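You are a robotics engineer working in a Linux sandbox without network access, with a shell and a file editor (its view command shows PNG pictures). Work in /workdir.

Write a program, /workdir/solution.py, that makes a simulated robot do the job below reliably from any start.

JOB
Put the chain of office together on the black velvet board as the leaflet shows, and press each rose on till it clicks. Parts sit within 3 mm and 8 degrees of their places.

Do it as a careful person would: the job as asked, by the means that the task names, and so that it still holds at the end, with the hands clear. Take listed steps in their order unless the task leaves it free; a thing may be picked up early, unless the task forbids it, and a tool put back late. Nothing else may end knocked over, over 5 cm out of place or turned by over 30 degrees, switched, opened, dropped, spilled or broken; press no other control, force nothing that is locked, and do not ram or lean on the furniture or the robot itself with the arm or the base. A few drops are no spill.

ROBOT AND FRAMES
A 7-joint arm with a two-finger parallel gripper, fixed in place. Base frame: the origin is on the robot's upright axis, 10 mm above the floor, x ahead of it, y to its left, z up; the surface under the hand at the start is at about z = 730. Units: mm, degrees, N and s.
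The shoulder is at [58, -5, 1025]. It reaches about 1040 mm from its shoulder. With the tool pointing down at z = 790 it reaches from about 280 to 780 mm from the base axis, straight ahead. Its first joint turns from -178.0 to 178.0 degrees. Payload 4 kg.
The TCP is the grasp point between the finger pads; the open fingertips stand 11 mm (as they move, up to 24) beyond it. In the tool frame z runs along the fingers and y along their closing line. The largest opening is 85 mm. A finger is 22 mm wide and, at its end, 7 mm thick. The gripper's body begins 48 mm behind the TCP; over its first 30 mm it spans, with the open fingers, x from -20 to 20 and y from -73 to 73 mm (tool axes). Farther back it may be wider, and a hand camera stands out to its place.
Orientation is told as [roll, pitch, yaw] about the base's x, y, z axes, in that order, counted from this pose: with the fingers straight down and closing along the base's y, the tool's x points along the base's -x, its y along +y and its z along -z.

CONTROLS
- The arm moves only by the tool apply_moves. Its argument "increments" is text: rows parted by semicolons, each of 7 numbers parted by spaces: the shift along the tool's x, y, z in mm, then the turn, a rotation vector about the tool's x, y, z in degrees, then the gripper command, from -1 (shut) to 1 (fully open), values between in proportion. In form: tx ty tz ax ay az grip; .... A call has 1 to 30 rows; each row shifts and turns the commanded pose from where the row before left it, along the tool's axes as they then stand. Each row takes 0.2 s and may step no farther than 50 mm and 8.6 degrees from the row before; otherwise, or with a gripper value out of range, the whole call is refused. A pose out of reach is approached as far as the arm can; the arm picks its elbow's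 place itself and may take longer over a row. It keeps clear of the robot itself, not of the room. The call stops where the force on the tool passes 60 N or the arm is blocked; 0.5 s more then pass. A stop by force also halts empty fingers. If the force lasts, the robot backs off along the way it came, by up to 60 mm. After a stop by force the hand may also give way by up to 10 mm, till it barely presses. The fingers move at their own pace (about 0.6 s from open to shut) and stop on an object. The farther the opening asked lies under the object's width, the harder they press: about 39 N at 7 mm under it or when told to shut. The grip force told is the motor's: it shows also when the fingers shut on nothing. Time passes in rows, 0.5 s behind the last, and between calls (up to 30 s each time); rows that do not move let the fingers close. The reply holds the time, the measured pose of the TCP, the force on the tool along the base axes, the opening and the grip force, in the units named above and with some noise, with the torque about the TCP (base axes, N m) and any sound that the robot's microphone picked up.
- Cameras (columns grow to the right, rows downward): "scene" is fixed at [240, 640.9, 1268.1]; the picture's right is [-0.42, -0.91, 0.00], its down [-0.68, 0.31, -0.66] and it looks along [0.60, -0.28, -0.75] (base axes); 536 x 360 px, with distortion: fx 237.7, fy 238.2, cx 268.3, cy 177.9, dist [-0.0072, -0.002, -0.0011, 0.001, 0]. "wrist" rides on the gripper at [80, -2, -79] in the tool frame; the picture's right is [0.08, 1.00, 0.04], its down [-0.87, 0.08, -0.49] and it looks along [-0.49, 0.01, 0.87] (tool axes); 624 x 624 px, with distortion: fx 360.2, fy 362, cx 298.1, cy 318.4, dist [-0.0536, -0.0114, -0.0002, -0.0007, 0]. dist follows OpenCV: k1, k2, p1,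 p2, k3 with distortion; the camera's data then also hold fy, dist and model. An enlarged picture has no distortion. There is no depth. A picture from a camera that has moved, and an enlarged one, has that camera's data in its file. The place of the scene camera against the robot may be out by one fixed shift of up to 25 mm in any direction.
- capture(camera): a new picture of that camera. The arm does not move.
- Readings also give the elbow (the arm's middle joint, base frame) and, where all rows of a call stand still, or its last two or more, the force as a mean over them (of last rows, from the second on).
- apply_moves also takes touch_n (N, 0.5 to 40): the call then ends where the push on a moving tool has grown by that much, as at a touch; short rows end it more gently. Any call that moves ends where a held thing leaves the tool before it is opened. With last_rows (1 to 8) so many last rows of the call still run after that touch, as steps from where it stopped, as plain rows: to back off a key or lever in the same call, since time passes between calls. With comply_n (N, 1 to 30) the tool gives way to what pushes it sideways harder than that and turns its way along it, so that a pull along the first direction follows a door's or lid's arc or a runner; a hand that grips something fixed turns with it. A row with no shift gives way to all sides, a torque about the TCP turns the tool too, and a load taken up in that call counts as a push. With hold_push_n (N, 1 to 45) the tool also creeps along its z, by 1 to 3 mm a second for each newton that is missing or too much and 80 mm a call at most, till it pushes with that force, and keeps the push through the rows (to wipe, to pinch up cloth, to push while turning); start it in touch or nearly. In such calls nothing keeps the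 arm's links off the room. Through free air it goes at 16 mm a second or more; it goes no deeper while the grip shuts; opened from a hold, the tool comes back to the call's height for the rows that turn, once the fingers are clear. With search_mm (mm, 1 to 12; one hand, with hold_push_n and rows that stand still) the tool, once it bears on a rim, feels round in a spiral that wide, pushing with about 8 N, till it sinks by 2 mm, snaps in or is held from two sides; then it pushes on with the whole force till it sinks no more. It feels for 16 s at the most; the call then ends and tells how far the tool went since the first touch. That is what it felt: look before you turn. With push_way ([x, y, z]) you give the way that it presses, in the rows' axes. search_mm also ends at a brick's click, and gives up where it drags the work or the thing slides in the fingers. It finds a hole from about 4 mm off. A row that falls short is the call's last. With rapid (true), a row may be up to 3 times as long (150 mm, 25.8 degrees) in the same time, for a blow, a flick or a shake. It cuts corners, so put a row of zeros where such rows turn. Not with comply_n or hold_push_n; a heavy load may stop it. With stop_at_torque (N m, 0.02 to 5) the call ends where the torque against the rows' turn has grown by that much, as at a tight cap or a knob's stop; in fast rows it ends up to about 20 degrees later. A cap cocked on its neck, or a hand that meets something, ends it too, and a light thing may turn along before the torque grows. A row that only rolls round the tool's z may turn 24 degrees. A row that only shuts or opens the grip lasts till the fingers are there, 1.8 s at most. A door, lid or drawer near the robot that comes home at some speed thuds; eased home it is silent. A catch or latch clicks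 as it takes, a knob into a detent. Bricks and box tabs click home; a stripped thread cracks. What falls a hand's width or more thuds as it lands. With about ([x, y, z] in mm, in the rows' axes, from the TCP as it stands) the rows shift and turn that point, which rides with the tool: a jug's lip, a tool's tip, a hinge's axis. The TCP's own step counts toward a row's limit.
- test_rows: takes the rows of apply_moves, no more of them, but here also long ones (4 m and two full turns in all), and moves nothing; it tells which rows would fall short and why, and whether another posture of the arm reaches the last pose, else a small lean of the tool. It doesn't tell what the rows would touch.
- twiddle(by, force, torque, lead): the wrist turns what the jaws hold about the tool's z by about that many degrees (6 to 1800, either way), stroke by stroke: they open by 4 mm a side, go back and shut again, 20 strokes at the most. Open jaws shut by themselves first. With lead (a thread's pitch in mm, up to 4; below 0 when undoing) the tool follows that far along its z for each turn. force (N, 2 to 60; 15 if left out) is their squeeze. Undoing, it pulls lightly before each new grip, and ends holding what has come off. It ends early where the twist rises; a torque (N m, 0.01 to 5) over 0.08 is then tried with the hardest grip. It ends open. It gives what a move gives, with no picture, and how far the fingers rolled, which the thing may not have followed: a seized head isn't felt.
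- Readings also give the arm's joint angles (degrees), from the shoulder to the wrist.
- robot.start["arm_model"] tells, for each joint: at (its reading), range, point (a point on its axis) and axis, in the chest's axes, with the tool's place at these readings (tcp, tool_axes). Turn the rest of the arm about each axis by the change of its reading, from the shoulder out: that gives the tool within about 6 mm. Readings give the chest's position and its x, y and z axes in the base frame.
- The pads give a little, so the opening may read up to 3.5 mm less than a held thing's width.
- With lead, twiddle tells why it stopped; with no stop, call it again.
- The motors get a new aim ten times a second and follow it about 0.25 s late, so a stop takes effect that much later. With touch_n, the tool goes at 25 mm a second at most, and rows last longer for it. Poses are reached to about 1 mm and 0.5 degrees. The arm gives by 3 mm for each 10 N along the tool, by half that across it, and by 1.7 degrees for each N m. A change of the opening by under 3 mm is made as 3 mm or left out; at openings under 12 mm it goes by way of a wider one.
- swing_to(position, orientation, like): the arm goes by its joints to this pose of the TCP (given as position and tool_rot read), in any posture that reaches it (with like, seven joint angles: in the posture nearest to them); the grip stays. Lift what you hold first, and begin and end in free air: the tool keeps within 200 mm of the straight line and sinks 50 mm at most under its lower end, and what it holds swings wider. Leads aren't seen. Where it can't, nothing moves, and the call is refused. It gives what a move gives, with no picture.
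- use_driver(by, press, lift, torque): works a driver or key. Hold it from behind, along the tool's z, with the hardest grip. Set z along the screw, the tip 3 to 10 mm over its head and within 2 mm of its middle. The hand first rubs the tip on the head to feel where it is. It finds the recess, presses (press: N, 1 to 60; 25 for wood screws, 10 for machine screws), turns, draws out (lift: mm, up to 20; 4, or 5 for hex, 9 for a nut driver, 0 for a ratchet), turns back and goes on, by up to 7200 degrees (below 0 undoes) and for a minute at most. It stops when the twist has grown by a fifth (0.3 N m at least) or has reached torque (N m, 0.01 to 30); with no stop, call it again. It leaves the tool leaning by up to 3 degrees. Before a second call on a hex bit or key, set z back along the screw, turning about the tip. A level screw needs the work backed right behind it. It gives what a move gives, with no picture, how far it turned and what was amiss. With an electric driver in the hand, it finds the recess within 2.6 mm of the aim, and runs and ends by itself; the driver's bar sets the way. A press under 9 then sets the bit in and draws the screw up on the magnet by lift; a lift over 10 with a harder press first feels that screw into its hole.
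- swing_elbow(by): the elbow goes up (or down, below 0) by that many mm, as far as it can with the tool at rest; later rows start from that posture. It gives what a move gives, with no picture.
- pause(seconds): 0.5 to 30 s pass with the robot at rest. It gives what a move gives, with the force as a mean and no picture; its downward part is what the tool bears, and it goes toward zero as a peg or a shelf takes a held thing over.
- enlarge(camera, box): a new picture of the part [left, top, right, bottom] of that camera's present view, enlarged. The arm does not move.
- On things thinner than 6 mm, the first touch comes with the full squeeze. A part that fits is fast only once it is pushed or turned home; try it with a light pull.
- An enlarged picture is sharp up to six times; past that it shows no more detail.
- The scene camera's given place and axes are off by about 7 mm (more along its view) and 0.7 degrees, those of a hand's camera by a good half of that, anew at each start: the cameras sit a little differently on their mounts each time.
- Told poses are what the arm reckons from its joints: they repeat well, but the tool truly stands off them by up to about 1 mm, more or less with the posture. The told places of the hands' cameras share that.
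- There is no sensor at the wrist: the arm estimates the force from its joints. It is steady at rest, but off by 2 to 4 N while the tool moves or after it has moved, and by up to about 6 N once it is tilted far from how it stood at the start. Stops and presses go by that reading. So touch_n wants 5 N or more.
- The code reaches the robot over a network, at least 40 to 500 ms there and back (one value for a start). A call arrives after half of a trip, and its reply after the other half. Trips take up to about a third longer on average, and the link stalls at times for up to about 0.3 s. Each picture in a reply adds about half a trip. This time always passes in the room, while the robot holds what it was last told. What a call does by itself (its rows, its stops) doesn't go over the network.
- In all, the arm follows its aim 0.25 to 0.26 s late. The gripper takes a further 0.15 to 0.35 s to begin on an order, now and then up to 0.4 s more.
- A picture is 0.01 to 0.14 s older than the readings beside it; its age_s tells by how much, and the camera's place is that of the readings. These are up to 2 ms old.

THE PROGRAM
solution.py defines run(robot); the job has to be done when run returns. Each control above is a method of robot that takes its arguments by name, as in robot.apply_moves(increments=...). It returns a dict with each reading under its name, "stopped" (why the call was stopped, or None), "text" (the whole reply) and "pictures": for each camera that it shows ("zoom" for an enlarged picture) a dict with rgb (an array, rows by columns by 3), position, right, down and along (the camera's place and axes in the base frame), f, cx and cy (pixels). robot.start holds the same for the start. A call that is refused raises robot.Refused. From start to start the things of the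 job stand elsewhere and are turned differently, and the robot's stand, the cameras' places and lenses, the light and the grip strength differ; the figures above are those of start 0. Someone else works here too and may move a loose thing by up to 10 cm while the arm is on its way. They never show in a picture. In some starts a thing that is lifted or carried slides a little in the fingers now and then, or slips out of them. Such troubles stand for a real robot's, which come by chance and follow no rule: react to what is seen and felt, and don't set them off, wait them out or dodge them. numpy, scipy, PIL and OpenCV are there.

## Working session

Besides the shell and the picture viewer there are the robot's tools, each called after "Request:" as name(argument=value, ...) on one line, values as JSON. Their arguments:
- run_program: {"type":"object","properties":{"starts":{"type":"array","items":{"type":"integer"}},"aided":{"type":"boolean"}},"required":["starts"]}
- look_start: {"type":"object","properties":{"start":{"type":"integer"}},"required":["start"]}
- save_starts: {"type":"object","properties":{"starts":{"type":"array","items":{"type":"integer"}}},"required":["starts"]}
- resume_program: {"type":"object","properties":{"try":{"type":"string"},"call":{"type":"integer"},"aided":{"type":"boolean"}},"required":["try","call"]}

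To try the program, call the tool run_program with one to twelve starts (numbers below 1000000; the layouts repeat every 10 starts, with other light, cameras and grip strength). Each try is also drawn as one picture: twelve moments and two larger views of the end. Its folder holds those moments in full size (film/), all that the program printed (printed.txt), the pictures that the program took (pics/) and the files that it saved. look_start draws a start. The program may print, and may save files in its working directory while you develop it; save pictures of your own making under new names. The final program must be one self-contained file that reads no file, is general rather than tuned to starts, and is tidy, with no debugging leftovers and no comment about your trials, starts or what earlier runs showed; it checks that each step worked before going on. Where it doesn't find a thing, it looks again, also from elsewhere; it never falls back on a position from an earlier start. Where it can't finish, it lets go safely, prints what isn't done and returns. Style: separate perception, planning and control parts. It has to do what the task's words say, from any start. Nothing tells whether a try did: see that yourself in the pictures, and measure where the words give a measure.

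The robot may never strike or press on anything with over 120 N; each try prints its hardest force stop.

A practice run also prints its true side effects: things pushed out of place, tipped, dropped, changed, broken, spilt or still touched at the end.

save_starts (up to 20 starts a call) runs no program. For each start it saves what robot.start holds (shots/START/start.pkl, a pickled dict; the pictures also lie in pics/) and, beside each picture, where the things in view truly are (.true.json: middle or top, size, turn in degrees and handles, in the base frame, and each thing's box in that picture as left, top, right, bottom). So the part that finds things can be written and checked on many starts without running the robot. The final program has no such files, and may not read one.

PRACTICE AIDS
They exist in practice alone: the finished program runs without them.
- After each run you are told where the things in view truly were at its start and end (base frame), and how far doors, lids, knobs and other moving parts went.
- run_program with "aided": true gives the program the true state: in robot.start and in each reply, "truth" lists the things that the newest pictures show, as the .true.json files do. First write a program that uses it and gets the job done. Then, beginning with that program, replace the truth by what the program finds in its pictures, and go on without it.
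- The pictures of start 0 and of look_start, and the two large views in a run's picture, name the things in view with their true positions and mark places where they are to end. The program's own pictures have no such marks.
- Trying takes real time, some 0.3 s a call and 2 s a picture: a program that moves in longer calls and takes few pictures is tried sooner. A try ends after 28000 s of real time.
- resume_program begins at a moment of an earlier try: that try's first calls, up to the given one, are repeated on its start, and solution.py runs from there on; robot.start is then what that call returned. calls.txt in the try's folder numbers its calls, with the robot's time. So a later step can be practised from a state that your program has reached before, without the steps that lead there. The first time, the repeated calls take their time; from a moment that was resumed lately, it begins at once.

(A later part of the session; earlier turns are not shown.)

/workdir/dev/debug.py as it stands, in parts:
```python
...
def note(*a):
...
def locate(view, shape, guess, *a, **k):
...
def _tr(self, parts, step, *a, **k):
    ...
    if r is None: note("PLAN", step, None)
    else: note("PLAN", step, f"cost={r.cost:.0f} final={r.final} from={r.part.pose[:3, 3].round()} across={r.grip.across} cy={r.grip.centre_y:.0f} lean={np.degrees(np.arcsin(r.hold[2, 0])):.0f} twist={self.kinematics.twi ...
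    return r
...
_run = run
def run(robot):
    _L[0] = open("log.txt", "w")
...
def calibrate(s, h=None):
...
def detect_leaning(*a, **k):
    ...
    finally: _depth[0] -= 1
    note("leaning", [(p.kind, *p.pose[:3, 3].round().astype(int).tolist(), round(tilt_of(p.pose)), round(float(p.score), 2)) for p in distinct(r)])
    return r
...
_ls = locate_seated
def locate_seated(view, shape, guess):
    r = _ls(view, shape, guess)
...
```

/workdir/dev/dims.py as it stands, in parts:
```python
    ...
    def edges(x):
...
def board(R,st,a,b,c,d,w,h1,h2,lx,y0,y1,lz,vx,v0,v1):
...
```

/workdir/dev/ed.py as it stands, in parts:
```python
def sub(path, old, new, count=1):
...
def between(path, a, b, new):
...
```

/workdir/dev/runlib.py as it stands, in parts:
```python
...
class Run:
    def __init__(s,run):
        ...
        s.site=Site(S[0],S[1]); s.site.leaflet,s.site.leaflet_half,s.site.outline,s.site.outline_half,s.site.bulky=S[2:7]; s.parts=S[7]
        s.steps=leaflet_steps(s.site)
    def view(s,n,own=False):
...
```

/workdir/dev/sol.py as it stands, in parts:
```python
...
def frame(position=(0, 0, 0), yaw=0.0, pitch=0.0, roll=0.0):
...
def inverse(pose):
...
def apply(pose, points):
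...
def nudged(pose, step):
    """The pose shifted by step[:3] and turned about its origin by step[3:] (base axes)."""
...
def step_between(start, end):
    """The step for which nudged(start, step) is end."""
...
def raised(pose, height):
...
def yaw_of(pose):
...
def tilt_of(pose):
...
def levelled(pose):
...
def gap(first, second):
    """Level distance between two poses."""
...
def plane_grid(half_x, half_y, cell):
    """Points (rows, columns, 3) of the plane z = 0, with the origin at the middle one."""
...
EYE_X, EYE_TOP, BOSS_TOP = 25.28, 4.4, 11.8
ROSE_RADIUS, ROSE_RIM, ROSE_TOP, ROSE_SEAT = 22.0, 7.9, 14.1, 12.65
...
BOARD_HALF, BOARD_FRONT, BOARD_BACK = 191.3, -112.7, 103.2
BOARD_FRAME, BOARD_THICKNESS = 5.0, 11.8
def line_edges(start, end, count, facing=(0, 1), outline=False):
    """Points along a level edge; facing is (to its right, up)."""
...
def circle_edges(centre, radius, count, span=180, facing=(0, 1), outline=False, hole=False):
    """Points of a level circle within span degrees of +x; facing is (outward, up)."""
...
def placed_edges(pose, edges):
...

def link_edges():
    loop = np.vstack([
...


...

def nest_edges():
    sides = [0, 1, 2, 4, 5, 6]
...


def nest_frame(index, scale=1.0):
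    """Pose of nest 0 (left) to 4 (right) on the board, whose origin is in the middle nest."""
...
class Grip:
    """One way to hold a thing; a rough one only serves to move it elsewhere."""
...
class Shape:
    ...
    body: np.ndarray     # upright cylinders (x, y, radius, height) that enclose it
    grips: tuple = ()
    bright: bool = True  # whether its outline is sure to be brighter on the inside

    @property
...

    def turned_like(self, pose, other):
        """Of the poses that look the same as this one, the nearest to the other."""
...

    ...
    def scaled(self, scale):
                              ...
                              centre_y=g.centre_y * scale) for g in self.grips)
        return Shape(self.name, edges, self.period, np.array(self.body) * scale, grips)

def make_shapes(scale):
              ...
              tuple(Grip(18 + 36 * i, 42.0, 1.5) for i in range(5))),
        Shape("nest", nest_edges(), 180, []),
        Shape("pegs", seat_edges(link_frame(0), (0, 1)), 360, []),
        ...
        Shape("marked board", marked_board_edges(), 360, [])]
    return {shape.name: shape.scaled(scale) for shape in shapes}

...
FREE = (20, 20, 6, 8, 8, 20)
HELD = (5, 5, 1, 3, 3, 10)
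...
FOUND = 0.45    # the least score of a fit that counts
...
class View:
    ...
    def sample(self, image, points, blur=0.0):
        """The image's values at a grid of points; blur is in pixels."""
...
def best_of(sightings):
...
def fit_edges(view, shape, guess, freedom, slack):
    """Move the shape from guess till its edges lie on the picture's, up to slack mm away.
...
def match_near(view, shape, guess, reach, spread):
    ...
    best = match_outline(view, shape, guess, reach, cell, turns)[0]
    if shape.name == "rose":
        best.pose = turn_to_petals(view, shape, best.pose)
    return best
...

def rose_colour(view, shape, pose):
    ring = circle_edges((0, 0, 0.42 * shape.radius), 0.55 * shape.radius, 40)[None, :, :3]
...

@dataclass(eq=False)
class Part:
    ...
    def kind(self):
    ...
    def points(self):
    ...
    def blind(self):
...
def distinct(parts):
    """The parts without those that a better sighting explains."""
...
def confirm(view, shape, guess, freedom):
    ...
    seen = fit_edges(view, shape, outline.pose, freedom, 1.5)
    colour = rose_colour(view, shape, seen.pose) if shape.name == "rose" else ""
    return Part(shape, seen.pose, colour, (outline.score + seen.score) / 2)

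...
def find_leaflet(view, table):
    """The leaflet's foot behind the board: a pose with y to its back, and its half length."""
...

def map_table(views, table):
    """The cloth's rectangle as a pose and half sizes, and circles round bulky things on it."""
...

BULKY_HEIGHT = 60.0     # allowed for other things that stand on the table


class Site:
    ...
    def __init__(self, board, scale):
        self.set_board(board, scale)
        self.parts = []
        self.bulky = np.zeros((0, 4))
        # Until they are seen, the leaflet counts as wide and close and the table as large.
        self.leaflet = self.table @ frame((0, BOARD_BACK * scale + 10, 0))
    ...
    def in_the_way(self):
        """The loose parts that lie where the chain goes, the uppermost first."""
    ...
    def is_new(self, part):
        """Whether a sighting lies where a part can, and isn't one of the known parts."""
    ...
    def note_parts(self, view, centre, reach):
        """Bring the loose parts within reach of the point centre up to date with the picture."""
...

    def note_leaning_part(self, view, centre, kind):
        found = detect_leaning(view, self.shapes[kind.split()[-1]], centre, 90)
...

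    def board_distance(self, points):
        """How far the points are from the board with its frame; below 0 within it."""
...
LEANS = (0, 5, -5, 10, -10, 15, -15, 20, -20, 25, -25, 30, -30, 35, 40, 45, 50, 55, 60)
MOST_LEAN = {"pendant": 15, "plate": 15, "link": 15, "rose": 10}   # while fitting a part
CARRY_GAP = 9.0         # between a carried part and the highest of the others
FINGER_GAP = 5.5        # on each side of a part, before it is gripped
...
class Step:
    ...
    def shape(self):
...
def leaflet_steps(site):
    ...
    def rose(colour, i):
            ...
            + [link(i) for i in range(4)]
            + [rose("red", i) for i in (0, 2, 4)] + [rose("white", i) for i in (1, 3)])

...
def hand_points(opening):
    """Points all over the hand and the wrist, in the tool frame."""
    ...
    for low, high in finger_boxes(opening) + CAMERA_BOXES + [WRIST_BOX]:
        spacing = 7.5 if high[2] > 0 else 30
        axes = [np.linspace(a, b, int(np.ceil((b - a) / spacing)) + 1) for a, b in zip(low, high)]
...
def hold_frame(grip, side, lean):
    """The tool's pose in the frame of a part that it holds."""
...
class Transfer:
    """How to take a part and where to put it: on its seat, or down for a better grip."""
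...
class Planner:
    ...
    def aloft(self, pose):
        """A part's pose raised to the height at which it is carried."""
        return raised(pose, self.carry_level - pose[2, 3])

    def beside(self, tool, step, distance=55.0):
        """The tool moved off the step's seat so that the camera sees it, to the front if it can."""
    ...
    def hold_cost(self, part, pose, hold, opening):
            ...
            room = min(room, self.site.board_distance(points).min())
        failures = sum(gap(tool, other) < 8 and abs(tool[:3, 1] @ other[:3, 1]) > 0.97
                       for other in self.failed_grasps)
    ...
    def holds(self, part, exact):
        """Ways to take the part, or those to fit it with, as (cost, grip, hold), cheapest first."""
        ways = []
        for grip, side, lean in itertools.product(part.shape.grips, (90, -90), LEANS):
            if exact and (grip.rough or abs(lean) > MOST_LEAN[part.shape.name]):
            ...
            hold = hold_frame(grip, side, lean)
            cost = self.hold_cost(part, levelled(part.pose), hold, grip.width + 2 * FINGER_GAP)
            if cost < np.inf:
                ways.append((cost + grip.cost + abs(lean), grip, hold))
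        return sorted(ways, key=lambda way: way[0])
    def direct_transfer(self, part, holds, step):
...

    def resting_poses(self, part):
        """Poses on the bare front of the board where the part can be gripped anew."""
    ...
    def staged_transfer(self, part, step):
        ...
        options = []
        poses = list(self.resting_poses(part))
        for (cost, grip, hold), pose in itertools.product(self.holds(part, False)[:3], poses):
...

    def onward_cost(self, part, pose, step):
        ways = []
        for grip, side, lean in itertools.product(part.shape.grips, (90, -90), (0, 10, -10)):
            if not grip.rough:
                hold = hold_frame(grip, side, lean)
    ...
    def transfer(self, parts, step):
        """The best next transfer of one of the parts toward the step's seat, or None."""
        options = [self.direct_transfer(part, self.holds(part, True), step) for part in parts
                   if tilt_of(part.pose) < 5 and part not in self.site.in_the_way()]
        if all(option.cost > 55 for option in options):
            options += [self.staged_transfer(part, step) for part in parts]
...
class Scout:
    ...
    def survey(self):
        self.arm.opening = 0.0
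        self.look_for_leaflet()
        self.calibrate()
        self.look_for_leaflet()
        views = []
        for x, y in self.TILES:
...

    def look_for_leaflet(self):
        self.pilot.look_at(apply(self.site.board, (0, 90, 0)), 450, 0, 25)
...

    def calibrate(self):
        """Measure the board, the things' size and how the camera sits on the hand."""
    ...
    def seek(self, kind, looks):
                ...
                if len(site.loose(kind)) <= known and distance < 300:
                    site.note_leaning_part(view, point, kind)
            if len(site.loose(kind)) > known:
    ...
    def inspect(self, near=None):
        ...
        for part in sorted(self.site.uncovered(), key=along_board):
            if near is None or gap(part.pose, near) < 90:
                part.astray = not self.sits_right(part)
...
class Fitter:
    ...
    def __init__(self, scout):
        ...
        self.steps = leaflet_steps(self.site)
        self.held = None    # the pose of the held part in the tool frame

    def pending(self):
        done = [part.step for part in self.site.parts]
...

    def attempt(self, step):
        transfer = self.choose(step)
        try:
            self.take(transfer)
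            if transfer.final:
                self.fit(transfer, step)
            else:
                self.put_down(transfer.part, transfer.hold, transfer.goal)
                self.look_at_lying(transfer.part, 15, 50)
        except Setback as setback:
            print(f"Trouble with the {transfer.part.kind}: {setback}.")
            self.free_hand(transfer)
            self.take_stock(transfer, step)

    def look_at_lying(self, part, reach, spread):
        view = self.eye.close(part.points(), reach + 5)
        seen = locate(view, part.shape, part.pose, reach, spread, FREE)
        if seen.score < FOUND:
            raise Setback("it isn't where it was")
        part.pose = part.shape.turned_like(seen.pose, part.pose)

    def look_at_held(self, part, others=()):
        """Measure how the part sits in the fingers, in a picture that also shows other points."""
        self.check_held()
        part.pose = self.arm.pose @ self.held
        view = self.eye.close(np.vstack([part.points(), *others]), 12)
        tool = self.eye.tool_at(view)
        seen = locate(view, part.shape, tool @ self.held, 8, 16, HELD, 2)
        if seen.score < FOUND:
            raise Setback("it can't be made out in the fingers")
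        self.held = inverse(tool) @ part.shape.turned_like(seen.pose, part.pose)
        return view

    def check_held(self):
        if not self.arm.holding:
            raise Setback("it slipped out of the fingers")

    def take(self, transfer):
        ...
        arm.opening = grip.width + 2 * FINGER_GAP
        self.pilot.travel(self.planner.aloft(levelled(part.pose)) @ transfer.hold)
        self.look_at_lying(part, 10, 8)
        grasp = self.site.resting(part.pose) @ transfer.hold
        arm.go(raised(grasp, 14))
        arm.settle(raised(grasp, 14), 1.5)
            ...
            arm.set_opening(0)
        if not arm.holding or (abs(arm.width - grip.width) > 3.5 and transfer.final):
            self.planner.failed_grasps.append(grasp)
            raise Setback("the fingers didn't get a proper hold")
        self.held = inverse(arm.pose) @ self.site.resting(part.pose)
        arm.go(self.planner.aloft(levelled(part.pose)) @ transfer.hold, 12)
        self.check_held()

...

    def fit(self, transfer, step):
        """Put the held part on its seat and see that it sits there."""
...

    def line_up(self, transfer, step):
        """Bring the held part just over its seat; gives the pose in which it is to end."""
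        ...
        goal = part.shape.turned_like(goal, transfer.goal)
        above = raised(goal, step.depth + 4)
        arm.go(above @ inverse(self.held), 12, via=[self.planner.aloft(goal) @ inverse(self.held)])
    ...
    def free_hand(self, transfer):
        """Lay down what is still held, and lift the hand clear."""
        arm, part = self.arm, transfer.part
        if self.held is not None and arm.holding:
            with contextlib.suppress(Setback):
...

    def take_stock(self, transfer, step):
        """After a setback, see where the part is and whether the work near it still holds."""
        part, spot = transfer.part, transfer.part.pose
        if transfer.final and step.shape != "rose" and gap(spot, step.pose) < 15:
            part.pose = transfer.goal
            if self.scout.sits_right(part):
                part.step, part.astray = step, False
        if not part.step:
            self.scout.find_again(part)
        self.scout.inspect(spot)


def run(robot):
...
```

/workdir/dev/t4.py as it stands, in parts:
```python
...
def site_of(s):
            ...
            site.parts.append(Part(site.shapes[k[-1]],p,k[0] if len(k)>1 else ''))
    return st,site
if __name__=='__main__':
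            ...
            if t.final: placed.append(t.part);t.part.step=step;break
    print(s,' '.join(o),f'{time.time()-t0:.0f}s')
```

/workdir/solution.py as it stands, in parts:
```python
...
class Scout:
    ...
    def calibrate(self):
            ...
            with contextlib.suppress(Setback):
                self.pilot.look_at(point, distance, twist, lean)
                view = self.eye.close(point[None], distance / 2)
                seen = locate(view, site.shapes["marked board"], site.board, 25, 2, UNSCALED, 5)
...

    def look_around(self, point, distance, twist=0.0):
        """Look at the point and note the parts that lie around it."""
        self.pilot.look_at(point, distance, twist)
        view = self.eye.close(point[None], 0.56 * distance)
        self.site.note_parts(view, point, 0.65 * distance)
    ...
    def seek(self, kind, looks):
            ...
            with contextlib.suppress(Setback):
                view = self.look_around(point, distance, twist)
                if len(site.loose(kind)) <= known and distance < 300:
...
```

View /workdir/dev/m.png

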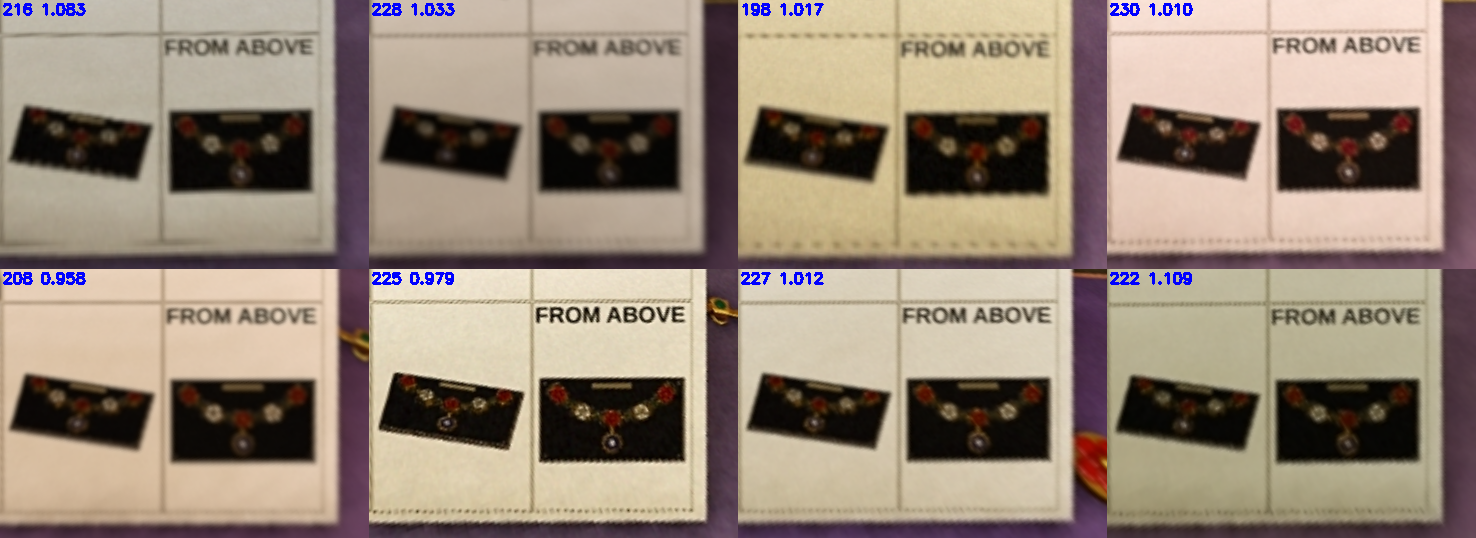

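```bash
cd /workdir && cat > /tmp/e1.py <<'E'
import sys; sys.path.insert(0,'dev')
from ed import *
# ---------- shapes
between('B','def link_edges():','def nest_edges():','''def link_outline(eye_z, bar_z, loop_z):
    loop = np.vstack([
        circle_edges((6.7, 0, loop_z), 7.15, 16, span=62, outline=True),
        circle_edges((6.7, 0, loop_z), 4.5, 6, span=45, facing=(1, 0.6), outline=True, hole=True)])
    half = np.vstack([
        placed_edges(frame(yaw=90), loop),
        circle_edges((EYE_X, 0, eye_z), 6.64, 26, span=145, outline=True),
        circle_edges((EYE_X, 0, eye_z), 2.9, 14, outline=True, hole=True),
        line_edges((11, -2.9, bar_z), (18, -2.9, bar_z), 5, outline=True),
        line_edges((18, 2.9, bar_z), (11, 2.9, bar_z), 5, outline=True)])
    return np.vstack([half, placed_edges(frame(yaw=180), half)])


def link_edges():
    jewel = circle_edges((0, 0, 11.17), 5.06, 24, facing=(1, 1), outline=True, hole=True)
    return np.vstack([link_outline(EYE_TOP, 4.15, 2.6), jewel])


def rose_edges():
    petal = circle_edges((12.21, 0, ROSE_RIM), 8.88, 14, span=80, facing=(1, 1.5))
    return np.vstack([circle_edges((0, 0, ROSE_RIM), ROSE_RADIUS, 110, outline=True)]
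                     + [placed_edges(frame(yaw=72 * i), petal) for i in range(5)])


def rose_back_edges():
    return np.vstack([circle_edges((0, 0, ROSE_TOP), ROSE_RADIUS, 110, outline=True),
                      circle_edges((0, 0, ROSE_TOP), 3.1, 24, outline=True, hole=True)])


''')
sub('B','''    grips: tuple = ()
    bright''','''    grips: tuple = ()
    overturned: bool = False
    bright''')
sub('B','''        return Shape(self.name, edges, self.period, np.array(self.body) * scale, grips)''',
'''        return replace(self, edges=edges, body=np.array(self.body) * scale, grips=grips)''')
sub('B','''        Shape("nest", nest_edges''','''        Shape("link", link_outline(BOSS_TOP, BOSS_TOP - 0.25, BOSS_TOP - 2.2), 180,
              [(0, 0, 14, BOSS_TOP), (-22, 0, 10, BOSS_TOP), (22, 0, 10, BOSS_TOP)],
              (Grip(90, 27.7, 2.0), Grip(0, 63.8, 2.0, cost=20)), overturned=True),
        Shape("rose", rose_back_edges(), 72, [(0, 0, ROSE_RADIUS, ROSE_TOP)],
              tuple(Grip(20 * i, 44.0, 2.0) for i in range(9)), overturned=True),
        Shape("nest", nest_edges''')
sub('B','''    return {shape.name: shape.scaled(scale) for shape in shapes}''',
'''    return {"overturned " * shape.overturned + shape.name: shape.scaled(scale) for shape in shapes}''')
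# ---------- vision
sub('V','''    if shape.name == "rose":
        best.pose''','''    if shape.name == "rose" and not shape.overturned:
        best.pose''')
sub('V','def locate_seated(','''def locate_held(view, shape, guess, closing_line):
    """Find a part in the fingers, where it may have slid, or tipped about their closing line."""
    def fit(tip):
        return locate(view, shape, nudged(guess, [0, 0, 0, *tip * closing_line]), 8, 16, HELD, 2)

    seen = fit(0)
    if seen.score > 0.75:
        return seen
    tipped = best_of(map(fit, (-24, -16, -8, 8, 16, 24)))
    return tipped if tipped.score > seen.score + 0.08 else seen


def locate_seated(''')
between('V','def rose_colour(','@dataclass(eq=False)','''def ornament_colour(view, shape, pose):
    """The colour where a rose has its petals and a link its jewel."""
    radius = shape.radius * (0.55 if shape.name == "rose" else 0.1)
    ring = circle_edges((0, 0, shape.edges[:, 2].max()), radius, 40)[None, :, :3]
    red, green, blue = np.median(view.sample(view.rgb, apply(pose, ring))[0], axis=0)
    if red > 2.2 * green:
        return "red"
    return "gilt" if red > 0.95 * green and blue + 5 < 0.55 * green else "white"


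def shows_its_side(view, shape, pose):
    """Whether a part lies on the same side as the shape: links and roses have plain backs."""
    return (shape.name not in ("link", "rose")
            or (ornament_colour(view, shape, pose) == "gilt") == shape.overturned)


''')
sub('V','''    colour = rose_colour(view, shape, seen.pose) if shape.name == "rose" else ""
    return Part(shape, seen.pose, colour, (outline.score + seen.score) / 2)''',
'''    colour = ornament_colour(view, shape, seen.pose) if shape.name == "rose" else ""
    score = (outline.score + seen.score) / 2 if shows_its_side(view, shape, seen.pose) else 0.0
    return Part(shape, seen.pose, colour, score)''')
# ---------- mapping
sub('M','def map_table(','''def read_rose_colours(view, page):
    """The roses' colours from the left, as the leaflet's view from above shows them, or None.

    That view is the one dark rectangle on page, which is a grid of points.
    """
    picture = view.sample(view.rgb, page)
    picture /= np.percentile(picture, 70, axis=(0, 1)) + 1
    dark = cv2.morphologyEx(np.uint8(picture[..., 1] < 0.5), cv2.MORPH_OPEN, np.ones((3, 3)))
    places = np.array([nest_frame(i)[:2, 3] for i in range(5)])
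    low = np.array([-BOARD_HALF, BOARD_FRONT]) - BOARD_FRAME
    shares = (places - low) / (np.array([BOARD_HALF, BOARD_BACK]) + BOARD_FRAME - low)
    for blob in cv2.findContours(dark, cv2.RETR_LIST, cv2.CHAIN_APPROX_SIMPLE)[0]:
        left, top, width, height = cv2.boundingRect(blob)
        filled = cv2.contourArea(cv2.convexHull(blob)) / (width * height)
        if width > 60 and 1.4 < width / height < 2.1 and filled > 0.85:
            spots = np.round((left, top) + shares * (width, height)).astype(int)
            red, green, _ = cv2.medianBlur(picture, 5)[spots[:, 1], spots[:, 0]].T
            if red.min() > 0.25:
                return ["red" if r > 1.7 * g else "white" for r, g in zip(red, green)]
    return None


def map_table(''')
sub('M','''        self.parts = []
        self.bulky''','''        self.parts = []
        self.rose_colours = None    # from the left, as the leaflet shows them
        self.bulky''')
between('M','    def note_leaning_part(','    def board_distance(','''    def note_fallen_part(self, view, centre, kind):
        """Look near the point centre for a part that lies askew or on its face."""
        colour, _, name = kind.rpartition(" ")
        found = detect_leaning(view, self.shapes[name], centre, 90)
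        if f"overturned {name}" in self.shapes:
            found += [replace(part, colour=colour) for part in
                      detect_leaning(view, self.shapes[f"overturned {name}"], centre, 90)]
        self.parts += distinct([p for p in found if p.kind == kind and self.is_new(p)])[:1]

    def resting(self, pose):
        """A part's pose made level and put on the ground, as far as it lies about so."""
        if tilt_of(pose) > LEVEL:
            return pose
        ground = self.ground(pose[:3, 3])
        return frame(ground if pose[2, 3] < ground[2] + 2.5 else pose[:3, 3], yaw_of(pose))

    def leaflet_page(self):
        """A grid of points on the right half of the leaflet's lower row of pictures."""
        grid = plane_grid(0.6, 0.3, 0.003) + (0.6, 0.3, 0)
        return apply(self.leaflet @ frame(roll=60), self.leaflet_half * grid)

''')
sub('M','''stand on the table
''','''stand on the table
LEVEL = 3.5             # the most tilt of a part that counts as lying flat
''')
# ---------- planning
sub('P','''CARRY_GAP =''','''TURNING_LEANS = -35, 77     # between which the hand goes to stand a part on its edge
CARRY_GAP =''')
sub('P','''            + [rose("red", i) for i in (0, 2, 4)] + [rose("white", i) for i in (1, 3)])''',
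'''            + [rose(colour, i) for colour in ("red", "white") for i in range(5)
               if site.rose_colours[i] == colour])''')
sub('P','''spacing = 7.5 if high[2] > 0 else 30''','''spacing = 7.5 if high[2] > 0 else 18 if high[2] > -60 else 30''')
sub('P','''        return raised(pose, self.carry_level - pose[2, 3])''',
'''        droop = 30 * np.sin(np.radians(tilt_of(pose)))
        return raised(pose, self.carry_level + droop - pose[2, 3])''')
sub('P','''        failures = sum(''','''        room = min(room, 5 + 2 * (points[:, 2].min() - self.site.ground(pose[:3, 3])[2]))
        failures = sum(''')
sub('P','''        ways = []
        for grip, side, lean in itertools.product(part.shape.grips, (90, -90), LEANS):''','''        pose, ways = self.site.resting(part.pose), []
        for grip, side, lean in itertools.product(part.shape.grips, (90, -90), LEANS):''')
sub('P','''            cost = self.hold_cost(part, levelled(part.pose), hold, grip.width + 2 * FINGER_GAP)
            if cost < np.inf:
                ways.append((cost + grip.cost + abs(lean), grip, hold))''','''            cost = self.hold_cost(part, pose, hold, grip.width + 2 * FINGER_GAP)
            if cost < np.inf:
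                slope = abs((pose @ hold)[2, 1])
                ways.append((cost + grip.cost + abs(lean) + 100 * slope, grip, hold))''')
sub('P','''    def resting_poses(''','''    def turning_transfer(self, part, pose):
        """How to stand an overturned part on its edge, so that it topples onto its back."""
        ways = []
        for grip, side in itertools.product(part.shape.grips, (90, -90)):
            hold, turned = (hold_frame(grip, side, lean) for lean in TURNING_LEANS)
            upended = turned @ inverse(hold)
            lowest = min(apply(upended, part.shape.edges[:, :3])[:, 2].min(),
                         apply(turned, hand_points(round(grip.width)))[:, 2].min() - 9)
            goal = pose @ raised(upended, -lowest)
            cost = sum(self.hold_cost(part, end, hold, grip.width + 2 * FINGER_GAP)
                       for end in (pose, goal))
            ways.append(Transfer(cost + grip.cost, part, grip, hold, goal))
        return min(ways, key=lambda way: way.cost)

    def resting_poses(''')
sub('P','''    def onward_cost(self, part, pose, step):
''','''    def onward_cost(self, part, pose, step):
        if part.shape.overturned:
            return self.turning_transfer(part, pose).cost
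''')
between('P','''        options = [self.direct_transfer(part, self.holds(part, True)''','''        if all(option.cost > 55''',
'''        options = [self.turning_transfer(part, self.site.resting(part.pose))
                   if part.shape.overturned
                   else self.direct_transfer(part, self.holds(part, True), step)
                   for part in parts
                   if tilt_of(part.pose) <= LEVEL and part not in self.site.in_the_way()]
''')
sub('P','poses = list(self.resting_poses(part))','poses = self.resting_poses(part)')
# ---------- control
sub('C','''        self.look_for_leaflet()
        self.calibrate()
        self.look_for_leaflet()
''','''        self.look_for_leaflet(0, 450)
        self.calibrate()
        self.read_leaflet()
''')
between('C','    def look_for_leaflet(self):','    def calibrate(self):','''    def look_for_leaflet(self, x, distance):
        self.pilot.look_at(apply(self.site.board, (x, 90, 0)), distance, 0, 25)
        leaflet = find_leaflet(self.eye.wide(), self.site.table)
        if leaflet:
            self.site.leaflet, self.site.leaflet_half = leaflet

    def read_leaflet(self):
        for x, distance in ((0, 450), (80, 480), (-60, 520), (130, 400)):
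            self.look_for_leaflet(x, distance)
            page = self.site.leaflet_page()
            self.site.rose_colours = read_rose_colours(self.eye.close(np.vstack(page), 0), page)
            if self.site.rose_colours:
                return
        raise Setback("the leaflet can't be read")

''')
sub('C','site.note_leaning_part(','site.note_fallen_part(')
sub('C','''        self.held = None    # the pose of the held part in the tool frame
''','''        self.held = None        # the pose of the held part in the tool frame
        self.unchecked = []     # poses near which a setback may have disturbed the work
''')
between('C','''    def attempt(self, step):''','''    def check_held(self):''','''    def attempt(self, step):
        transfer = self.choose(step)
        try:
            self.take(transfer)
            if transfer.final:
                self.fit(transfer, step)
            else:
                self.move_aside(transfer)
        except Setback as setback:
            print(f"Trouble with the {transfer.part.kind}: {setback}.")
            self.free_hand(transfer)
            self.take_stock(transfer, step)
        while self.unchecked and not self.site.in_the_way():
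            self.scout.inspect(self.unchecked.pop())

    def look_at_lying(self, part, reach, spread):
        view = self.eye.close(part.points(), reach + 5)
        seen = locate(view, part.shape, part.pose, reach, spread, FREE)
        if seen.score < FOUND or not shows_its_side(view, part.shape, seen.pose):
            raise Setback("it doesn't lie as it did")
        part.pose = part.shape.turned_like(seen.pose, part.pose)

    def look_at_held(self, part, others=()):
        """Measure how the part sits in the fingers, in a picture that also shows other points."""
        self.check_held()
        part.pose = self.arm.pose @ self.held
        view = self.eye.close(np.vstack([part.points(), *others]), 12)
        tool = self.eye.tool_at(view)
        seen = locate_held(view, part.shape, tool @ self.held, tool[:3, 1])
        if seen.score < FOUND:
            raise Setback("it can't be made out in the fingers")
        self.held = inverse(tool) @ part.shape.turned_like(seen.pose, part.pose)
        if tilt_of(seen.pose) > 2 * LEVEL:
            raise Setback("it has tipped in the fingers")
        return view

''')
sub('C','''self.planner.aloft(levelled(part.pose)) @ transfer.hold)
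        self.look_at_lying(part, 10, 8)
        grasp = self.site.resting(part.pose) @ transfer.hold
''','''self.planner.aloft(self.site.resting(part.pose)) @ transfer.hold)
        self.look_at_lying(part, 10, 8)
        pose = self.site.resting(part.pose)
        grasp = pose @ transfer.hold
''')
sub('C','''(abs(arm.width - grip.width) > 3.5 and transfer.final):''','''abs(arm.width - grip.width) > (3.5 if transfer.final else 7):''')
sub('C','''        self.held = inverse(arm.pose) @ self.site.resting(part.pose)
        arm.go(self.planner.aloft(levelled(part.pose)) @ transfer.hold, 12)
''','''        self.held = inverse(arm.pose) @ pose
        arm.go(self.planner.aloft(pose) @ transfer.hold, 12)
''')
sub('C','''    def fit(self, transfer, step):''','''    def move_aside(self, transfer):
        """Put the held part down, and see how it has come to lie."""
        self.put_down(transfer.part, transfer.hold, transfer.goal)
        if tilt_of(transfer.goal) > 90:
            self.scout.find_again(transfer.part)
        else:
            self.look_at_lying(transfer.part, 15, 50)

    def fit(self, transfer, step):''')
between('C','''    def line_up(self, transfer, step):''','''        above = raised(goal''','''    def find_seat(self, transfer, step):
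        """Carry the part beside its seat and look at both; gives the pose in which it is to end."""
        part, seat = transfer.part, self.site.shapes[step.seat]
        hover = self.planner.aloft(transfer.goal) @ transfer.hold
        for distance in (55, 40, 80):
            self.carry(part, self.planner.beside(hover, step, distance))
            view = self.look_at_held(part, apply(step.pose, seat.edges[:, :3]))
            view.blinds.append(part.blind())
            seen = locate(view, seat, step.pose, 4, 2)
            if seen.score > FOUND:
                goal = frame((*seen.pose[:2, 3], step.pose[2, 3]), yaw_of(seen.pose))
                return part.shape.turned_like(goal, transfer.goal)
        raise Setback("its seat isn't as it should be")

    def line_up(self, transfer, step):
        """Bring the held part just over its seat; gives the pose in which it is to end."""
        arm, part, goal = self.arm, transfer.part, self.find_seat(transfer, step)
''')
sub('P','def beside(self, tool, step, distance=55.0):','def beside(self, tool, step, distance):')
sub('C','''        arm, part = self.arm, transfer.part
        if self.held is not None and arm.holding:''','''        arm, part = self.arm, transfer.part
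        if self.held is not None and arm.holding:''')
sub('C','''            self.free_hand(transfer)
''','''            self.unchecked.append(self.arm.pose)
            self.free_hand(transfer)
''')
between('C','''    def take_stock(self''','''def run(robot)''','''    def take_stock(self, transfer, step):
        """After a setback, see where the part is: it may have fallen into its place."""
        part = transfer.part
        if transfer.final and step.shape != "rose" and gap(part.pose, step.pose) < 15:
            part.pose = transfer.goal
            if self.scout.sits_right(part):
                part.step, part.astray = step, False
        if not part.step:
            self.scout.find_again(part)


''')
sub('C','gap(part.pose, near) < 90:','gap(part.pose, near) < 130:')
sub('dev/runlib.py',"        s.steps=","        s.site.rose_colours=['red','white','red','white','red']\n        s.steps=")
sub('dev/t4.py',"    return st,site","    site.rose_colours=['red','white','red','white','red']\n    return st,site")
E
python /tmp/e1.py && cat >> dev/debug.py <<'E'
_lh = locate_held
def locate_held(view, shape, guess, line):
    _depth[0] += 1
    try: r = _lh(view, shape, guess, line)
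    finally: _depth[0] -= 1
    note("locate", shape.name, f"s={r.score:.2f}", "held", "d=", step_between(guess, r.pose))
    _FITS.append((_N[0], shape.name, shape.edges, r.pose, view.pose, view.blinds, r.score))
    return r
_rc = read_rose_colours
def read_rose_colours(*a):
    r = _rc(*a); note("LEAFLET", r); return r
E
sed -i 's/note("leaning", \[(p.kind,/note("leaning", [(p.kind + "^" * p.shape.overturned,/; s/f"cost={r.cost:.0f} final={r.final}/f"cost={r.cost:.0f} final={r.final}{" TURN" * int(tilt_of(r.goal) > 90)}/' dev/debug.py
python --version; cat > dev/t14.py <<'E'
from runlib import *
for r in sorted(glob.glob('runs/01[1245]*')):
    try: R=Run(r[5:])
    except Exception: continue
    n=[n for n,f in R.files.items() if 'wrist' in f and n>8][0];v=R.view(n);s=R.site
    print(r[5:],read_rose_colours(v,s.leaflet_page()))
R=Run('015_start42')
for n in (389,391):
    v=R.view(n);f=[f for f in R.F if f[0]==n and f[1]=='rose'][0];tool=v.blinds[0][0]
    g=levelled(f[3]); g[:3,3]-=(3.05,-5,0)
    t=time.time();s=locate_held(v,R.site.shapes['rose'],g,tool[:3,1]);print(s.score,step_between(g,s.pose),time.time()-t)
ims=[]
for r,n,k in (('015_start39',341,'link'),('015_start16',299,'link'),('015_start42',527,'white rose')):
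    R=Run(r);v=R.view(n);s=R.site;o,d=v.pose[:3,3],v.pose[:3,:3]@np.append((v.size/2-v.centre)/v.focal,1);c=o+d*(s.board[2,3]-o[2])/d[2]
    t=time.time();s.note_parts(v,c,180);print([(p.kind,p.shape.overturned,round(p.score,2)) for p in s.parts]);m=len(s.parts)
    s.note_fallen_part(v,c,k);print([(p.kind,p.shape.overturned,round(p.score,2),round(p.pose[2,3]-s.board[2,3],1),round(tilt_of(p.pose),1)) for p in s.parts[m:]],time.time()-t)
E
python dev/t14.py 2>&1 | sed "s/np.float64//g; s/'//g"
```

```text
Python 3.13.15
011_start22 [red, white, red, white, red]
011_start23 [red, white, red, white, red]
011_start25 [red, white, red, white, red]
011_start29 [red, white, red, white, red]
012_start31 [red, white, red, white, red]
012_start34 [red, white, red, white, red]
012_start36 [red, white, red, white, red]
012_start37 [red, white, red, white, red]
012_start38 [red, white, red, white, red]
014_start16 [red, white, red, white, red]
014_start39 [red, white, red, white, red]
014_start42 [red, white, red, white, red]
014_start45 [red, white, red, white, red]
015_start16 [red, white, red, white, red]
015_start39 [red, white, red, white, red]
015_start42 [red, white, red, white, red]
0.8380281690140845 [-0.22 -1.18 -2.79 -2.64 -2.74 -3.65] 0.9107823371887207
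0.8732394366197183 [ 0.17 -0.84 -3.2  -4.8  -3.38 -2.09] 0.9184446334838867
[(pendant, False, (0.79)), (plate, False, (0.87)), (plate, False, (0.8)), (link, False, (0.8)), (plate, False, (0.68))]
[(link, False, (0.78), (6.8), (0.1))] 9.544481039047241
[(pendant, False, (0.73)), (red rose, False, (0.87)), (plate, False, (0.8)), (plate, False, (0.74))]
[(link, True, (0.81), (2.3), (10.0))] 8.012546062469482
[(plate, False, (0.77))]
[(white rose, True, (0.95), (3.2), (0.7))] 9.080576419830322
```

```bash
cd /workdir && cat > dev/t15.py <<'E'
from runlib import *
R=Run('015_start42');sh=R.site.shapes['rose']
v=R.view(389);f=[f for f in R.F if f[0]==389 and f[1]=='rose'][0];tool=v.blinds[0][0]
g=nudged(f[3],-np.array([3.05,-5.,0.07,1.84,1.14,3.62]))
for dz in (0,3,6):
  for tip in (-16,-8,0,8,16):
    p=nudged(g,[0,0,-dz,*tip*tool[:3,1]]);s=locate(v,sh,p,8,16,HELD,2);s2=fit_edges(v,sh,s.pose,HELD,1)
    print(dz,tip,round(s.score,2),step_between(g,s.pose),round(s2.score,2),step_between(g,s2.pose))
E
python dev/t15.py
```

```text
0 -16 0.31 [ 2.12 -2.63 -0.81  7.98  2.58 -2.21] 0.38 [ 1.75 -3.17 -1.43  5.03  3.3  -2.5 ]
0 -8 0.48 [ 1.43 -3.15 -2.15  4.14  3.29  1.08] 0.49 [ 1.34 -2.96 -2.36  4.38  3.38  0.92]
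0 0 0.49 [ 3.17 -5.07  0.19  1.63  1.09  3.9 ] 0.49 [ 3.02 -4.96  0.    1.94  1.06  3.7 ]
0 8 0.85 [-0.21 -1.18 -2.71 -2.85 -2.58 -0.02] 0.85 [-0.26 -1.11 -2.8  -2.78 -2.55 -0.03]
0 16 0.35 [ -0.54   1.78  -1.48 -10.55  -8.3    7.92] 0.35 [ -1.97   2.91  -3.5  -10.45  -7.01   8.38]
3 -16 0.42 [ 0.51 -1.66 -3.61  6.64  4.4   2.31] 0.49 [ 1.15 -2.65 -2.75  4.82  3.5   0.73]
3 -8 0.49 [ 1.13 -2.68 -2.67  4.67  3.73  0.55] 0.45 [ 1.27 -2.89 -2.44  4.46  3.6  -0.  ]
3 0 0.85 [-0.27 -1.1  -2.81 -2.77 -2.53 -0.02] 0.85 [-0.26 -1.12 -2.79 -2.78 -2.55 -0.02]
3 8 0.59 [-0.51 -0.37 -3.16 -4.33 -2.16  1.86] 0.85 [-0.26 -1.11 -2.8  -2.78 -2.54 -0.03]
3 16 0.45 [-1.56  1.56 -4.04 -7.52 -3.54  3.36] 0.46 [-2.02  2.04 -4.72 -7.2  -3.2   3.11]
6 -16 0.4 [ 0.2  -1.41 -4.31  6.29  4.86  0.32] 0.47 [ 0.82 -2.19 -3.28  5.09  4.2   0.27]
6 -8 0.45 [ 0.35 -1.65 -4.02  5.93  4.61  0.34] 0.45 [ 0.76 -2.19 -3.3   5.08  4.34  0.75]
6 0 0.85 [-0.3  -1.06 -2.87 -2.74 -2.51 -0.02] 0.85 [-0.26 -1.11 -2.8  -2.78 -2.55 -0.03]
6 8 0.85 [-0.29 -1.08 -2.84 -2.75 -2.52 -0.02] 0.85 [-0.27 -1.11 -2.81 -2.78 -2.54 -0.02]
6 16 0.35 [ -6.04   6.15  -8.01 -12.33 -10.13  -4.4 ] 0.35 [ -6.85   7.1   -9.05 -10.06  -7.59  -4.56]
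```

```bash
cd /workdir && cat > /tmp/e2.py <<'E'
import sys; sys.path.insert(0,'dev')
from ed import *
between('V','''    def fit(tip):''','def locate_seated(','''    def fit(slide, tip):
        start = nudged(guess, [0, 0, -slide, *tip * closing_line])
        return locate(view, shape, start, 8, 16, HELD, 2)

    seen = fit(0, 0)
    if seen.score > 0.75:
        return seen
    shifted = best_of(fit(slide, tip) for slide in (-2, 1.5, 3, 6) for tip in (0, -7, 7, -15, 15))
    return shifted if shifted.score > seen.score + 0.08 else seen


''')
sub('C','''    def look_around(self, point, distance, twist=0.0):''','''    def look_around(self, point, distance, twist=0.0, lean=15.0):''')
sub('C','''        self.pilot.look_at(point, distance, twist)
''','''        self.pilot.look_at(point, distance, twist, lean)
''')
sub('C','''view = self.look_around(point, distance, twist)''','''view = self.look_around(point, distance, twist, 0)''')
E
python /tmp/e2.py; cat > dev/flip.py <<'E'

# ---- practice only: the program first turns some parts on their faces itself ----
_asm = Fitter.assemble; _side = shows_its_side
def shows_its_side(view, shape, pose):
    return getattr(shape, "period", 0) % 1 > 0 or _side(view, shape, pose)
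def _asm2(self):
    site = self.site
    for step in (self.steps[5], self.steps[9], self.steps[12]):
        part = min((p for p in site.loose(step.kind)), key=lambda p: abs(np.hypot(*p.pose[:2, 3]) - 520))
        part.shape = fake = replace(part.shape, overturned=True, grips=part.shape.grips[:1 if step.kind == "link" else 5], period=part.shape.period + 1e-6)
        for n in range(9):
            parts = [p for p in site.parts if p.shape.overturned]
            note("FLIP", step.kind, n, [(p.kind, p.shape is fake) for p in parts], len(site.parts))
            if not parts: break
            self.choose = lambda s: self.planner.transfer(parts, s)
            self.attempt(step)
    del self.choose
    _asm(self)
Fitter.assemble = _asm2
E
sed -i 's/^\[ "\$1" = faults \].*/[ -f "dev\/$1.py" ] \&\& cat dev\/$1.py >> solution.py/' build.sh; cat build.sh; ./build.sh flip
cat > dev/t16.py <<'E'
from t4 import *
for s in (10,1,2,3,4,5,6,7,8,9):
    st,site=site_of(s);pl=Planner(Arm(type("R",(),{"start":st})).kinematics,site);steps=leaflet_steps(site);o=[];t0=time.time()
    for step in steps[:5]:
        p=site.loose(step.kind)[0];p.pose,p.step=step.pose,step
    for step,xy in ((steps[5],(-40,45)),(steps[9],(70,-35)),(steps[6],None)):
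        p=site.loose(step.kind)[0 if xy else 1];sh=p.shape;p.shape=site.shapes['overturned '+step.shape];old=p.pose
        if xy: p.pose=site.board@frame((*xy,0),10)
        for n in range(3):
            t=pl.transfer([p],step)
            if t is None: o.append('NONE');break
            turn=tilt_of(t.goal)>90
            o.append(f"{step.shape[:2]}{'T' if turn else '*'}:{t.cost:.0f}"+(str(pl.kinematics.posture(t.goal@t.hold).round().astype(int).tolist()[3:]).replace(' ','')+f"z{(t.goal@t.hold)[2,3]-p.pose[2,3]:.0f}" if turn else ''))
            p.pose=t.goal
            if turn: break
        p.pose,p.shape=old,sh
    print(s,' '.join(o),f'{time.time()-t0:.0f}s')
E
python dev/t16.py; python dev/t4.py | cut -c1-260
```

```text
#!/bin/sh
# build.sh [final|faults]
cd /workdir; cat src/[a-z]_*.py > solution.py
[ "$1" = final ] || cat dev/debug.py >> solution.py
[ -f "dev/$1.py" ] && cat dev/$1.py >> solution.py
python -c "import ast;ast.parse(open('/workdir/solution.py').read())" && wc -l solution.py
2018 solution.py
10 li*:63 liT:9[67,56,96,-152]z34 ro*:51 roT:0[133,-83,-79,-32]z34 liT:1[124,61,-87,18]z33 1s
1 li*:75 liT:8[65,52,100,-151]z34 ro*:51 roT:0[137,70,-88,33]z34 liT:30[80,-76,82,155]z33 1s
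2 li*:63 liT:8[67,61,94,-148]z34 ro*:51 roT:0[134,-72,-85,-26]z34 li*:64 liT:10[65,49,102,-152]z34 1s
3 li*:55 liT:0[135,-75,-84,-31]z34 ro*:51 roT:0[117,74,-79,7]z34 li*:113 liT:4[126,60,-86,16]z34 1s
4 li*:60 liT:5[46,54,107,-142]z34 ro*:51 roT:0[131,71,-85,25]z34 liT:30[130,48,-95,20]z33 1s
5 li*:88 liT:9[60,61,96,-144]z34 ro*:51 roT:0[137,62,-93,31]z34 li*:112 liT:9[78,75,83,-153]z34 1s
6 li*:62 liT:8[53,-45,110,149]z34 ro*:51 roT:0[129,77,-81,22]z34 li*:62 liT:10[69,-54,97,152]z34 1s
7 li*:63 liT:9[72,-62,91,152]z34 ro*:51 roT:0[126,62,-86,17]z34 li*:57 liT:5[136,-36,-105,-20]z34 1s
8 li*:61 liT:5[44,52,110,-142]z34 ro*:51 roT:1[138,68,-91,36]z34 li*:55 liT:0[125,85,-78,19]z34 1s
9 li*:60 liT:5[50,54,106,-142]z34 ro*:51 roT:0[132,71,-85,24]z34 li*:62 liT:10[74,-55,94,155]z34 1s
10 pe*:98/a45/l20 pe:10/a0/l0 pl:0/a90/l0 pl:5/a90/l5 pl:16/a90/l-10 pl:40/a0/l15 li:0/a90/l0 li:0/a90/l0 li:0/a90/l0 li:0/a90/l0 re:0/a18/l0 re:0/a90/l0 re:0/a18/l0 wh:0/a18/l0 wh:0/a18/l0 1s
1 pe*:89/a0/l35 pe:0/a0/l0 pl:6/a90/l5 pl:0/a90/l0 pl:0/a90/l0 pl:11/a90/l10 li:0/a90/l0 li:0/a90/l0 li:0/a90/l0 li:10/a90/l10 re:1/a18/l0 re:0/a90/l0 re:0/a162/l0 wh:0/a90/l0 wh:0/a162/l0 1s
2 pe*:112/a-45/l45 pe:0/a0/l0 pl:0/a90/l0 pl:0/a90/l0 pl:0/a90/l0 pl:0/a90/l0 li:0/a90/l0 li:0/a90/l0 li:0/a90/l0 li:1/a90/l0 re:0/a54/l0 re:25/a126/l-10 re*:88/a18/l35 re:0/a54/l0 wh:0/a18/l0 wh*:73/a18/l20 wh:0/a18/l0 1s
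3 pe:5/a0/l0 pl:0/a90/l0 pl:17/a90/l0 pl*:81/a90/l25 pl:0/a90/l0 pl*:115/a90/l50 pl:0/a90/l0 li:0/a90/l0 li:0/a90/l0 li:11/a90/l-5 li*:78/a0/l15 li:0/a90/l0 re:0/a18/l0 re:10/a90/l10 re:14/a54/l0 wh:0/a18/l0 wh:1/a54/l0 2s
4 pe:10/a0/l0 pl:0/a90/l0 pl:0/a90/l0 pl:0/a90/l0 pl*:96/a-45/l30 pl:0/a90/l0 li:0/a90/l0 li:0/a90/l0 li:0/a90/l0 li:0/a90/l0 re:0/a18/l0 re:0/a18/l0 re:60/a126/l-10 wh:0/a18/l0 wh:5/a126/l5 1s
5 pe*:158/a-22/l40 pe:10/a0/l0 pl:9/a90/l5 pl:0/a90/l0 pl:0/a90/l0 pl:4/a90/l0 li:0/a90/l0 li:0/a90/l0 li:26/a90/l10 li*:93/a0/l30 li:0/a90/l0 re:3/a54/l0 re:0/a54/l0 re:0/a18/l0 wh:0/a18/l0 wh:10/a54/l10 1s
6 pe:0/a0/l0 pl:5/a90/l5 pl:0/a90/l0 pl:27/a0/l15 pl*:84/a90/l30 pl:0/a90/l0 li:0/a90/l0 li:0/a90/l0 li:0/a90/l0 li*:78/a0/l15 li:0/a90/l0 re:1/a90/l0 re:0/a18/l0 re:1/a54/l0 wh:0/a18/l0 wh:1/a18/l0 1s
7 pe:12/a0/l10 pl:5/a90/l5 pl:0/a90/l0 pl:0/a90/l0 pl:21/a90/l15 li:0/a90/l0 li:0/a90/l0 li:0/a90/l0 li:0/a90/l0 re:5/a54/l5 re:0/a18/l0 re:76/a18/l10 wh:0/a18/l0 wh*:86/a90/l30 wh:0/a18/l0 1s
8 pe*:95/a0/l30 pe:9/a0/l0 pl:0/a90/l0 pl:0/a90/l0 pl:0/a90/l0 pl:5/a90/l5 li:0/a90/l0 li:0/a90/l0 li:0/a90/l0 li*:100/a90/l-30 li:0/a90/l0 re:0/a18/l0 re:13/a18/l10 re:13/a162/l0 wh:0/a54/l0 wh:1/a162/l0 1s
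9 pe:5/a0/l5 pl:0/a90/l0 pl:0/a90/l0 pl:0/a90/l0 pl*:124/a0/l50 pl:0/a90/l0 li:0/a90/l0 li:0/a90/l0 li:15/a90/l15 li*:121/a40/l35 li:0/a90/l0 re:0/a18/l0 re:0/a18/l0 re:0/a54/l0 wh:0/a18/l0 wh:0/a18/l0 1s
```

Request:
run_program(starts=[16,39], aided=true)

```text
start 16: the program ran to its end; ended at 708 s after 405 calls; force stops 0; side effects: none; picture: runs/016_start16/film.png
truly, at the start (base frame, mm): gilt back plate middle [741.0, 38.0, 756.0], turned 125.0 degrees; gilt back plate middle [332.0, -709.0, 756.0], turned 5.0 degrees; pendant plate middle [559.0, 57.0, 756.0], turned -18.0 degrees; gilt back plate middle [168.0, -796.0, 756.0], turned -41.0 degrees; gilt back plate middle [525.0, -84.0, 756.0], turned 104.0 degrees; gilt link middle [434.0, -667.0, 751.0], turned 13.0 degrees; gilt link middle [140.0, -543.0, 751.0], turned 14.0 degrees; gilt link middle [174.0, -616.0, 751.0], turned 134.0 degrees; gilt link middle [326.0, -561.0, 751.0], turned -30.0 degrees; red enamel rose middle [213.0, -496.0, 753.0], turned -168.0 degrees; white enamel rose middle [357.0, -629.0, 753.0], turned -107.0 degrees; red enamel rose middle [70.0, -636.0, 753.0], turned -113.0 degrees; white enamel rose middle [626.0, -138.0, 753.0], turned -94.0 degrees; red enamel rose middle [355.0, -197.0, 753.0], turned 12.0 degrees
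truly, at the end (base frame, mm): gilt back plate middle [578.0, -254.0, 768.0], turned -175.0 degrees; gilt back plate middle [403.0, -409.0, 768.0], turned 77.0 degrees; pendant plate middle [407.0, -311.0, 768.0], turned -127.0 degrees; gilt back plate middle [401.0, -492.0, 768.0], turned -79.0 degrees; gilt back plate middle [499.0, -279.0, 768.0], turned -150.0 degrees; gilt link middle [399.0, -450.0, 771.0], turned 88.0 degrees; gilt link middle [537.0, -263.0, 771.0], turned 18.0 degrees; gilt link middle [417.0, -370.0, 771.0], turned -114.0 degrees; gilt link middle [466.0, -303.0, 771.0], turned 42.0 degrees; red enamel rose middle [401.0, -492.0, 777.0], turned -150.0 degrees; white enamel rose middle [403.0, -409.0, 777.0], turned 43.0 degrees; red enamel rose middle [578.0, -254.0, 777.0], turned 114.0 degrees; white enamel rose middle [499.0, -279.0, 777.0], turned -151.0 degrees; red enamel rose middle [437.0, -334.0, 777.0], turned 89.0 degrees; chain leaflet middle [666.0, -410.0, 870.0], turned -125.0 degrees
Trouble with the red rose: it doesn't lie as it did.
The chain is put together, and every rose has clicked.

start 39: the program ran to its end; ended at 930 s after 474 calls; force stops 0; side effects: none; picture: runs/016_start39/film.png
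truly, at the start (base frame, mm): gilt back plate middle [113.0, 499.0, 756.0], turned 135.0 degrees; gilt back plate middle [160.0, 562.0, 756.0], turned 160.0 degrees; pendant plate middle [132.0, 673.0, 756.0], turned -40.0 degrees; gilt back plate middle [22.0, 675.0, 756.0], turned 29.0 degrees; gilt back plate middle [318.0, 824.0, 756.0], turned -62.0 degrees; gilt link middle [559.0, 53.0, 751.0], turned 177.0 degrees; gilt link middle [451.0, 150.0, 751.0], turned -91.0 degrees; gilt link middle [783.0, 421.0, 751.0], turned 112.0 degrees; gilt link middle [804.0, 176.0, 751.0], turned 16.0 degrees; red enamel rose middle [292.0, 295.0, 753.0], turned 180.0 degrees; white enamel rose middle [532.0, 223.0, 753.0], turned 27.0 degrees; red enamel rose middle [645.0, 189.0, 753.0], turned 68.0 degrees; white enamel rose middle [562.0, -55.0, 753.0], turned 148.0 degrees; red enamel rose middle [627.0, 332.0, 753.0], turned 120.0 degrees
truly, at the end (base frame, mm): gilt back plate middle [441.0, 382.0, 767.0], turned -29.0 degrees; gilt back plate middle [348.0, 506.0, 767.0], turned -77.0 degrees; pendant plate middle [352.0, 412.0, 767.0], turned -53.0 degrees; gilt back plate middle [346.0, 585.0, 767.0], turned -101.0 degrees; gilt back plate middle [518.0, 359.0, 767.0], turned -5.0 degrees; gilt link middle [343.0, 545.0, 771.0], turned -89.0 degrees; gilt link middle [362.0, 468.0, 771.0], turned 115.0 degrees; gilt link middle [479.0, 368.0, 771.0], turned -17.0 degrees; gilt link middle [409.0, 406.0, 771.0], turned -40.0 degrees; red enamel rose middle [346.0, 585.0, 777.0], turned -174.0 degrees; white enamel rose middle [348.0, 506.0, 777.0], turned -4.0 degrees; red enamel rose middle [518.0, 359.0, 777.0], turned 139.0 degrees; white enamel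 rose middle [441.0, 382.0, 777.0], turned -173.0 degrees; red enamel rose middle [381.0, 434.0, 777.0], turned 163.0 degrees; chain leaflet middle [570.0, 628.0, 887.0], turned -55.0 degrees
Trouble with the link: it slipped out of the fingers.
The chain is put together, and every rose has clicked.
```

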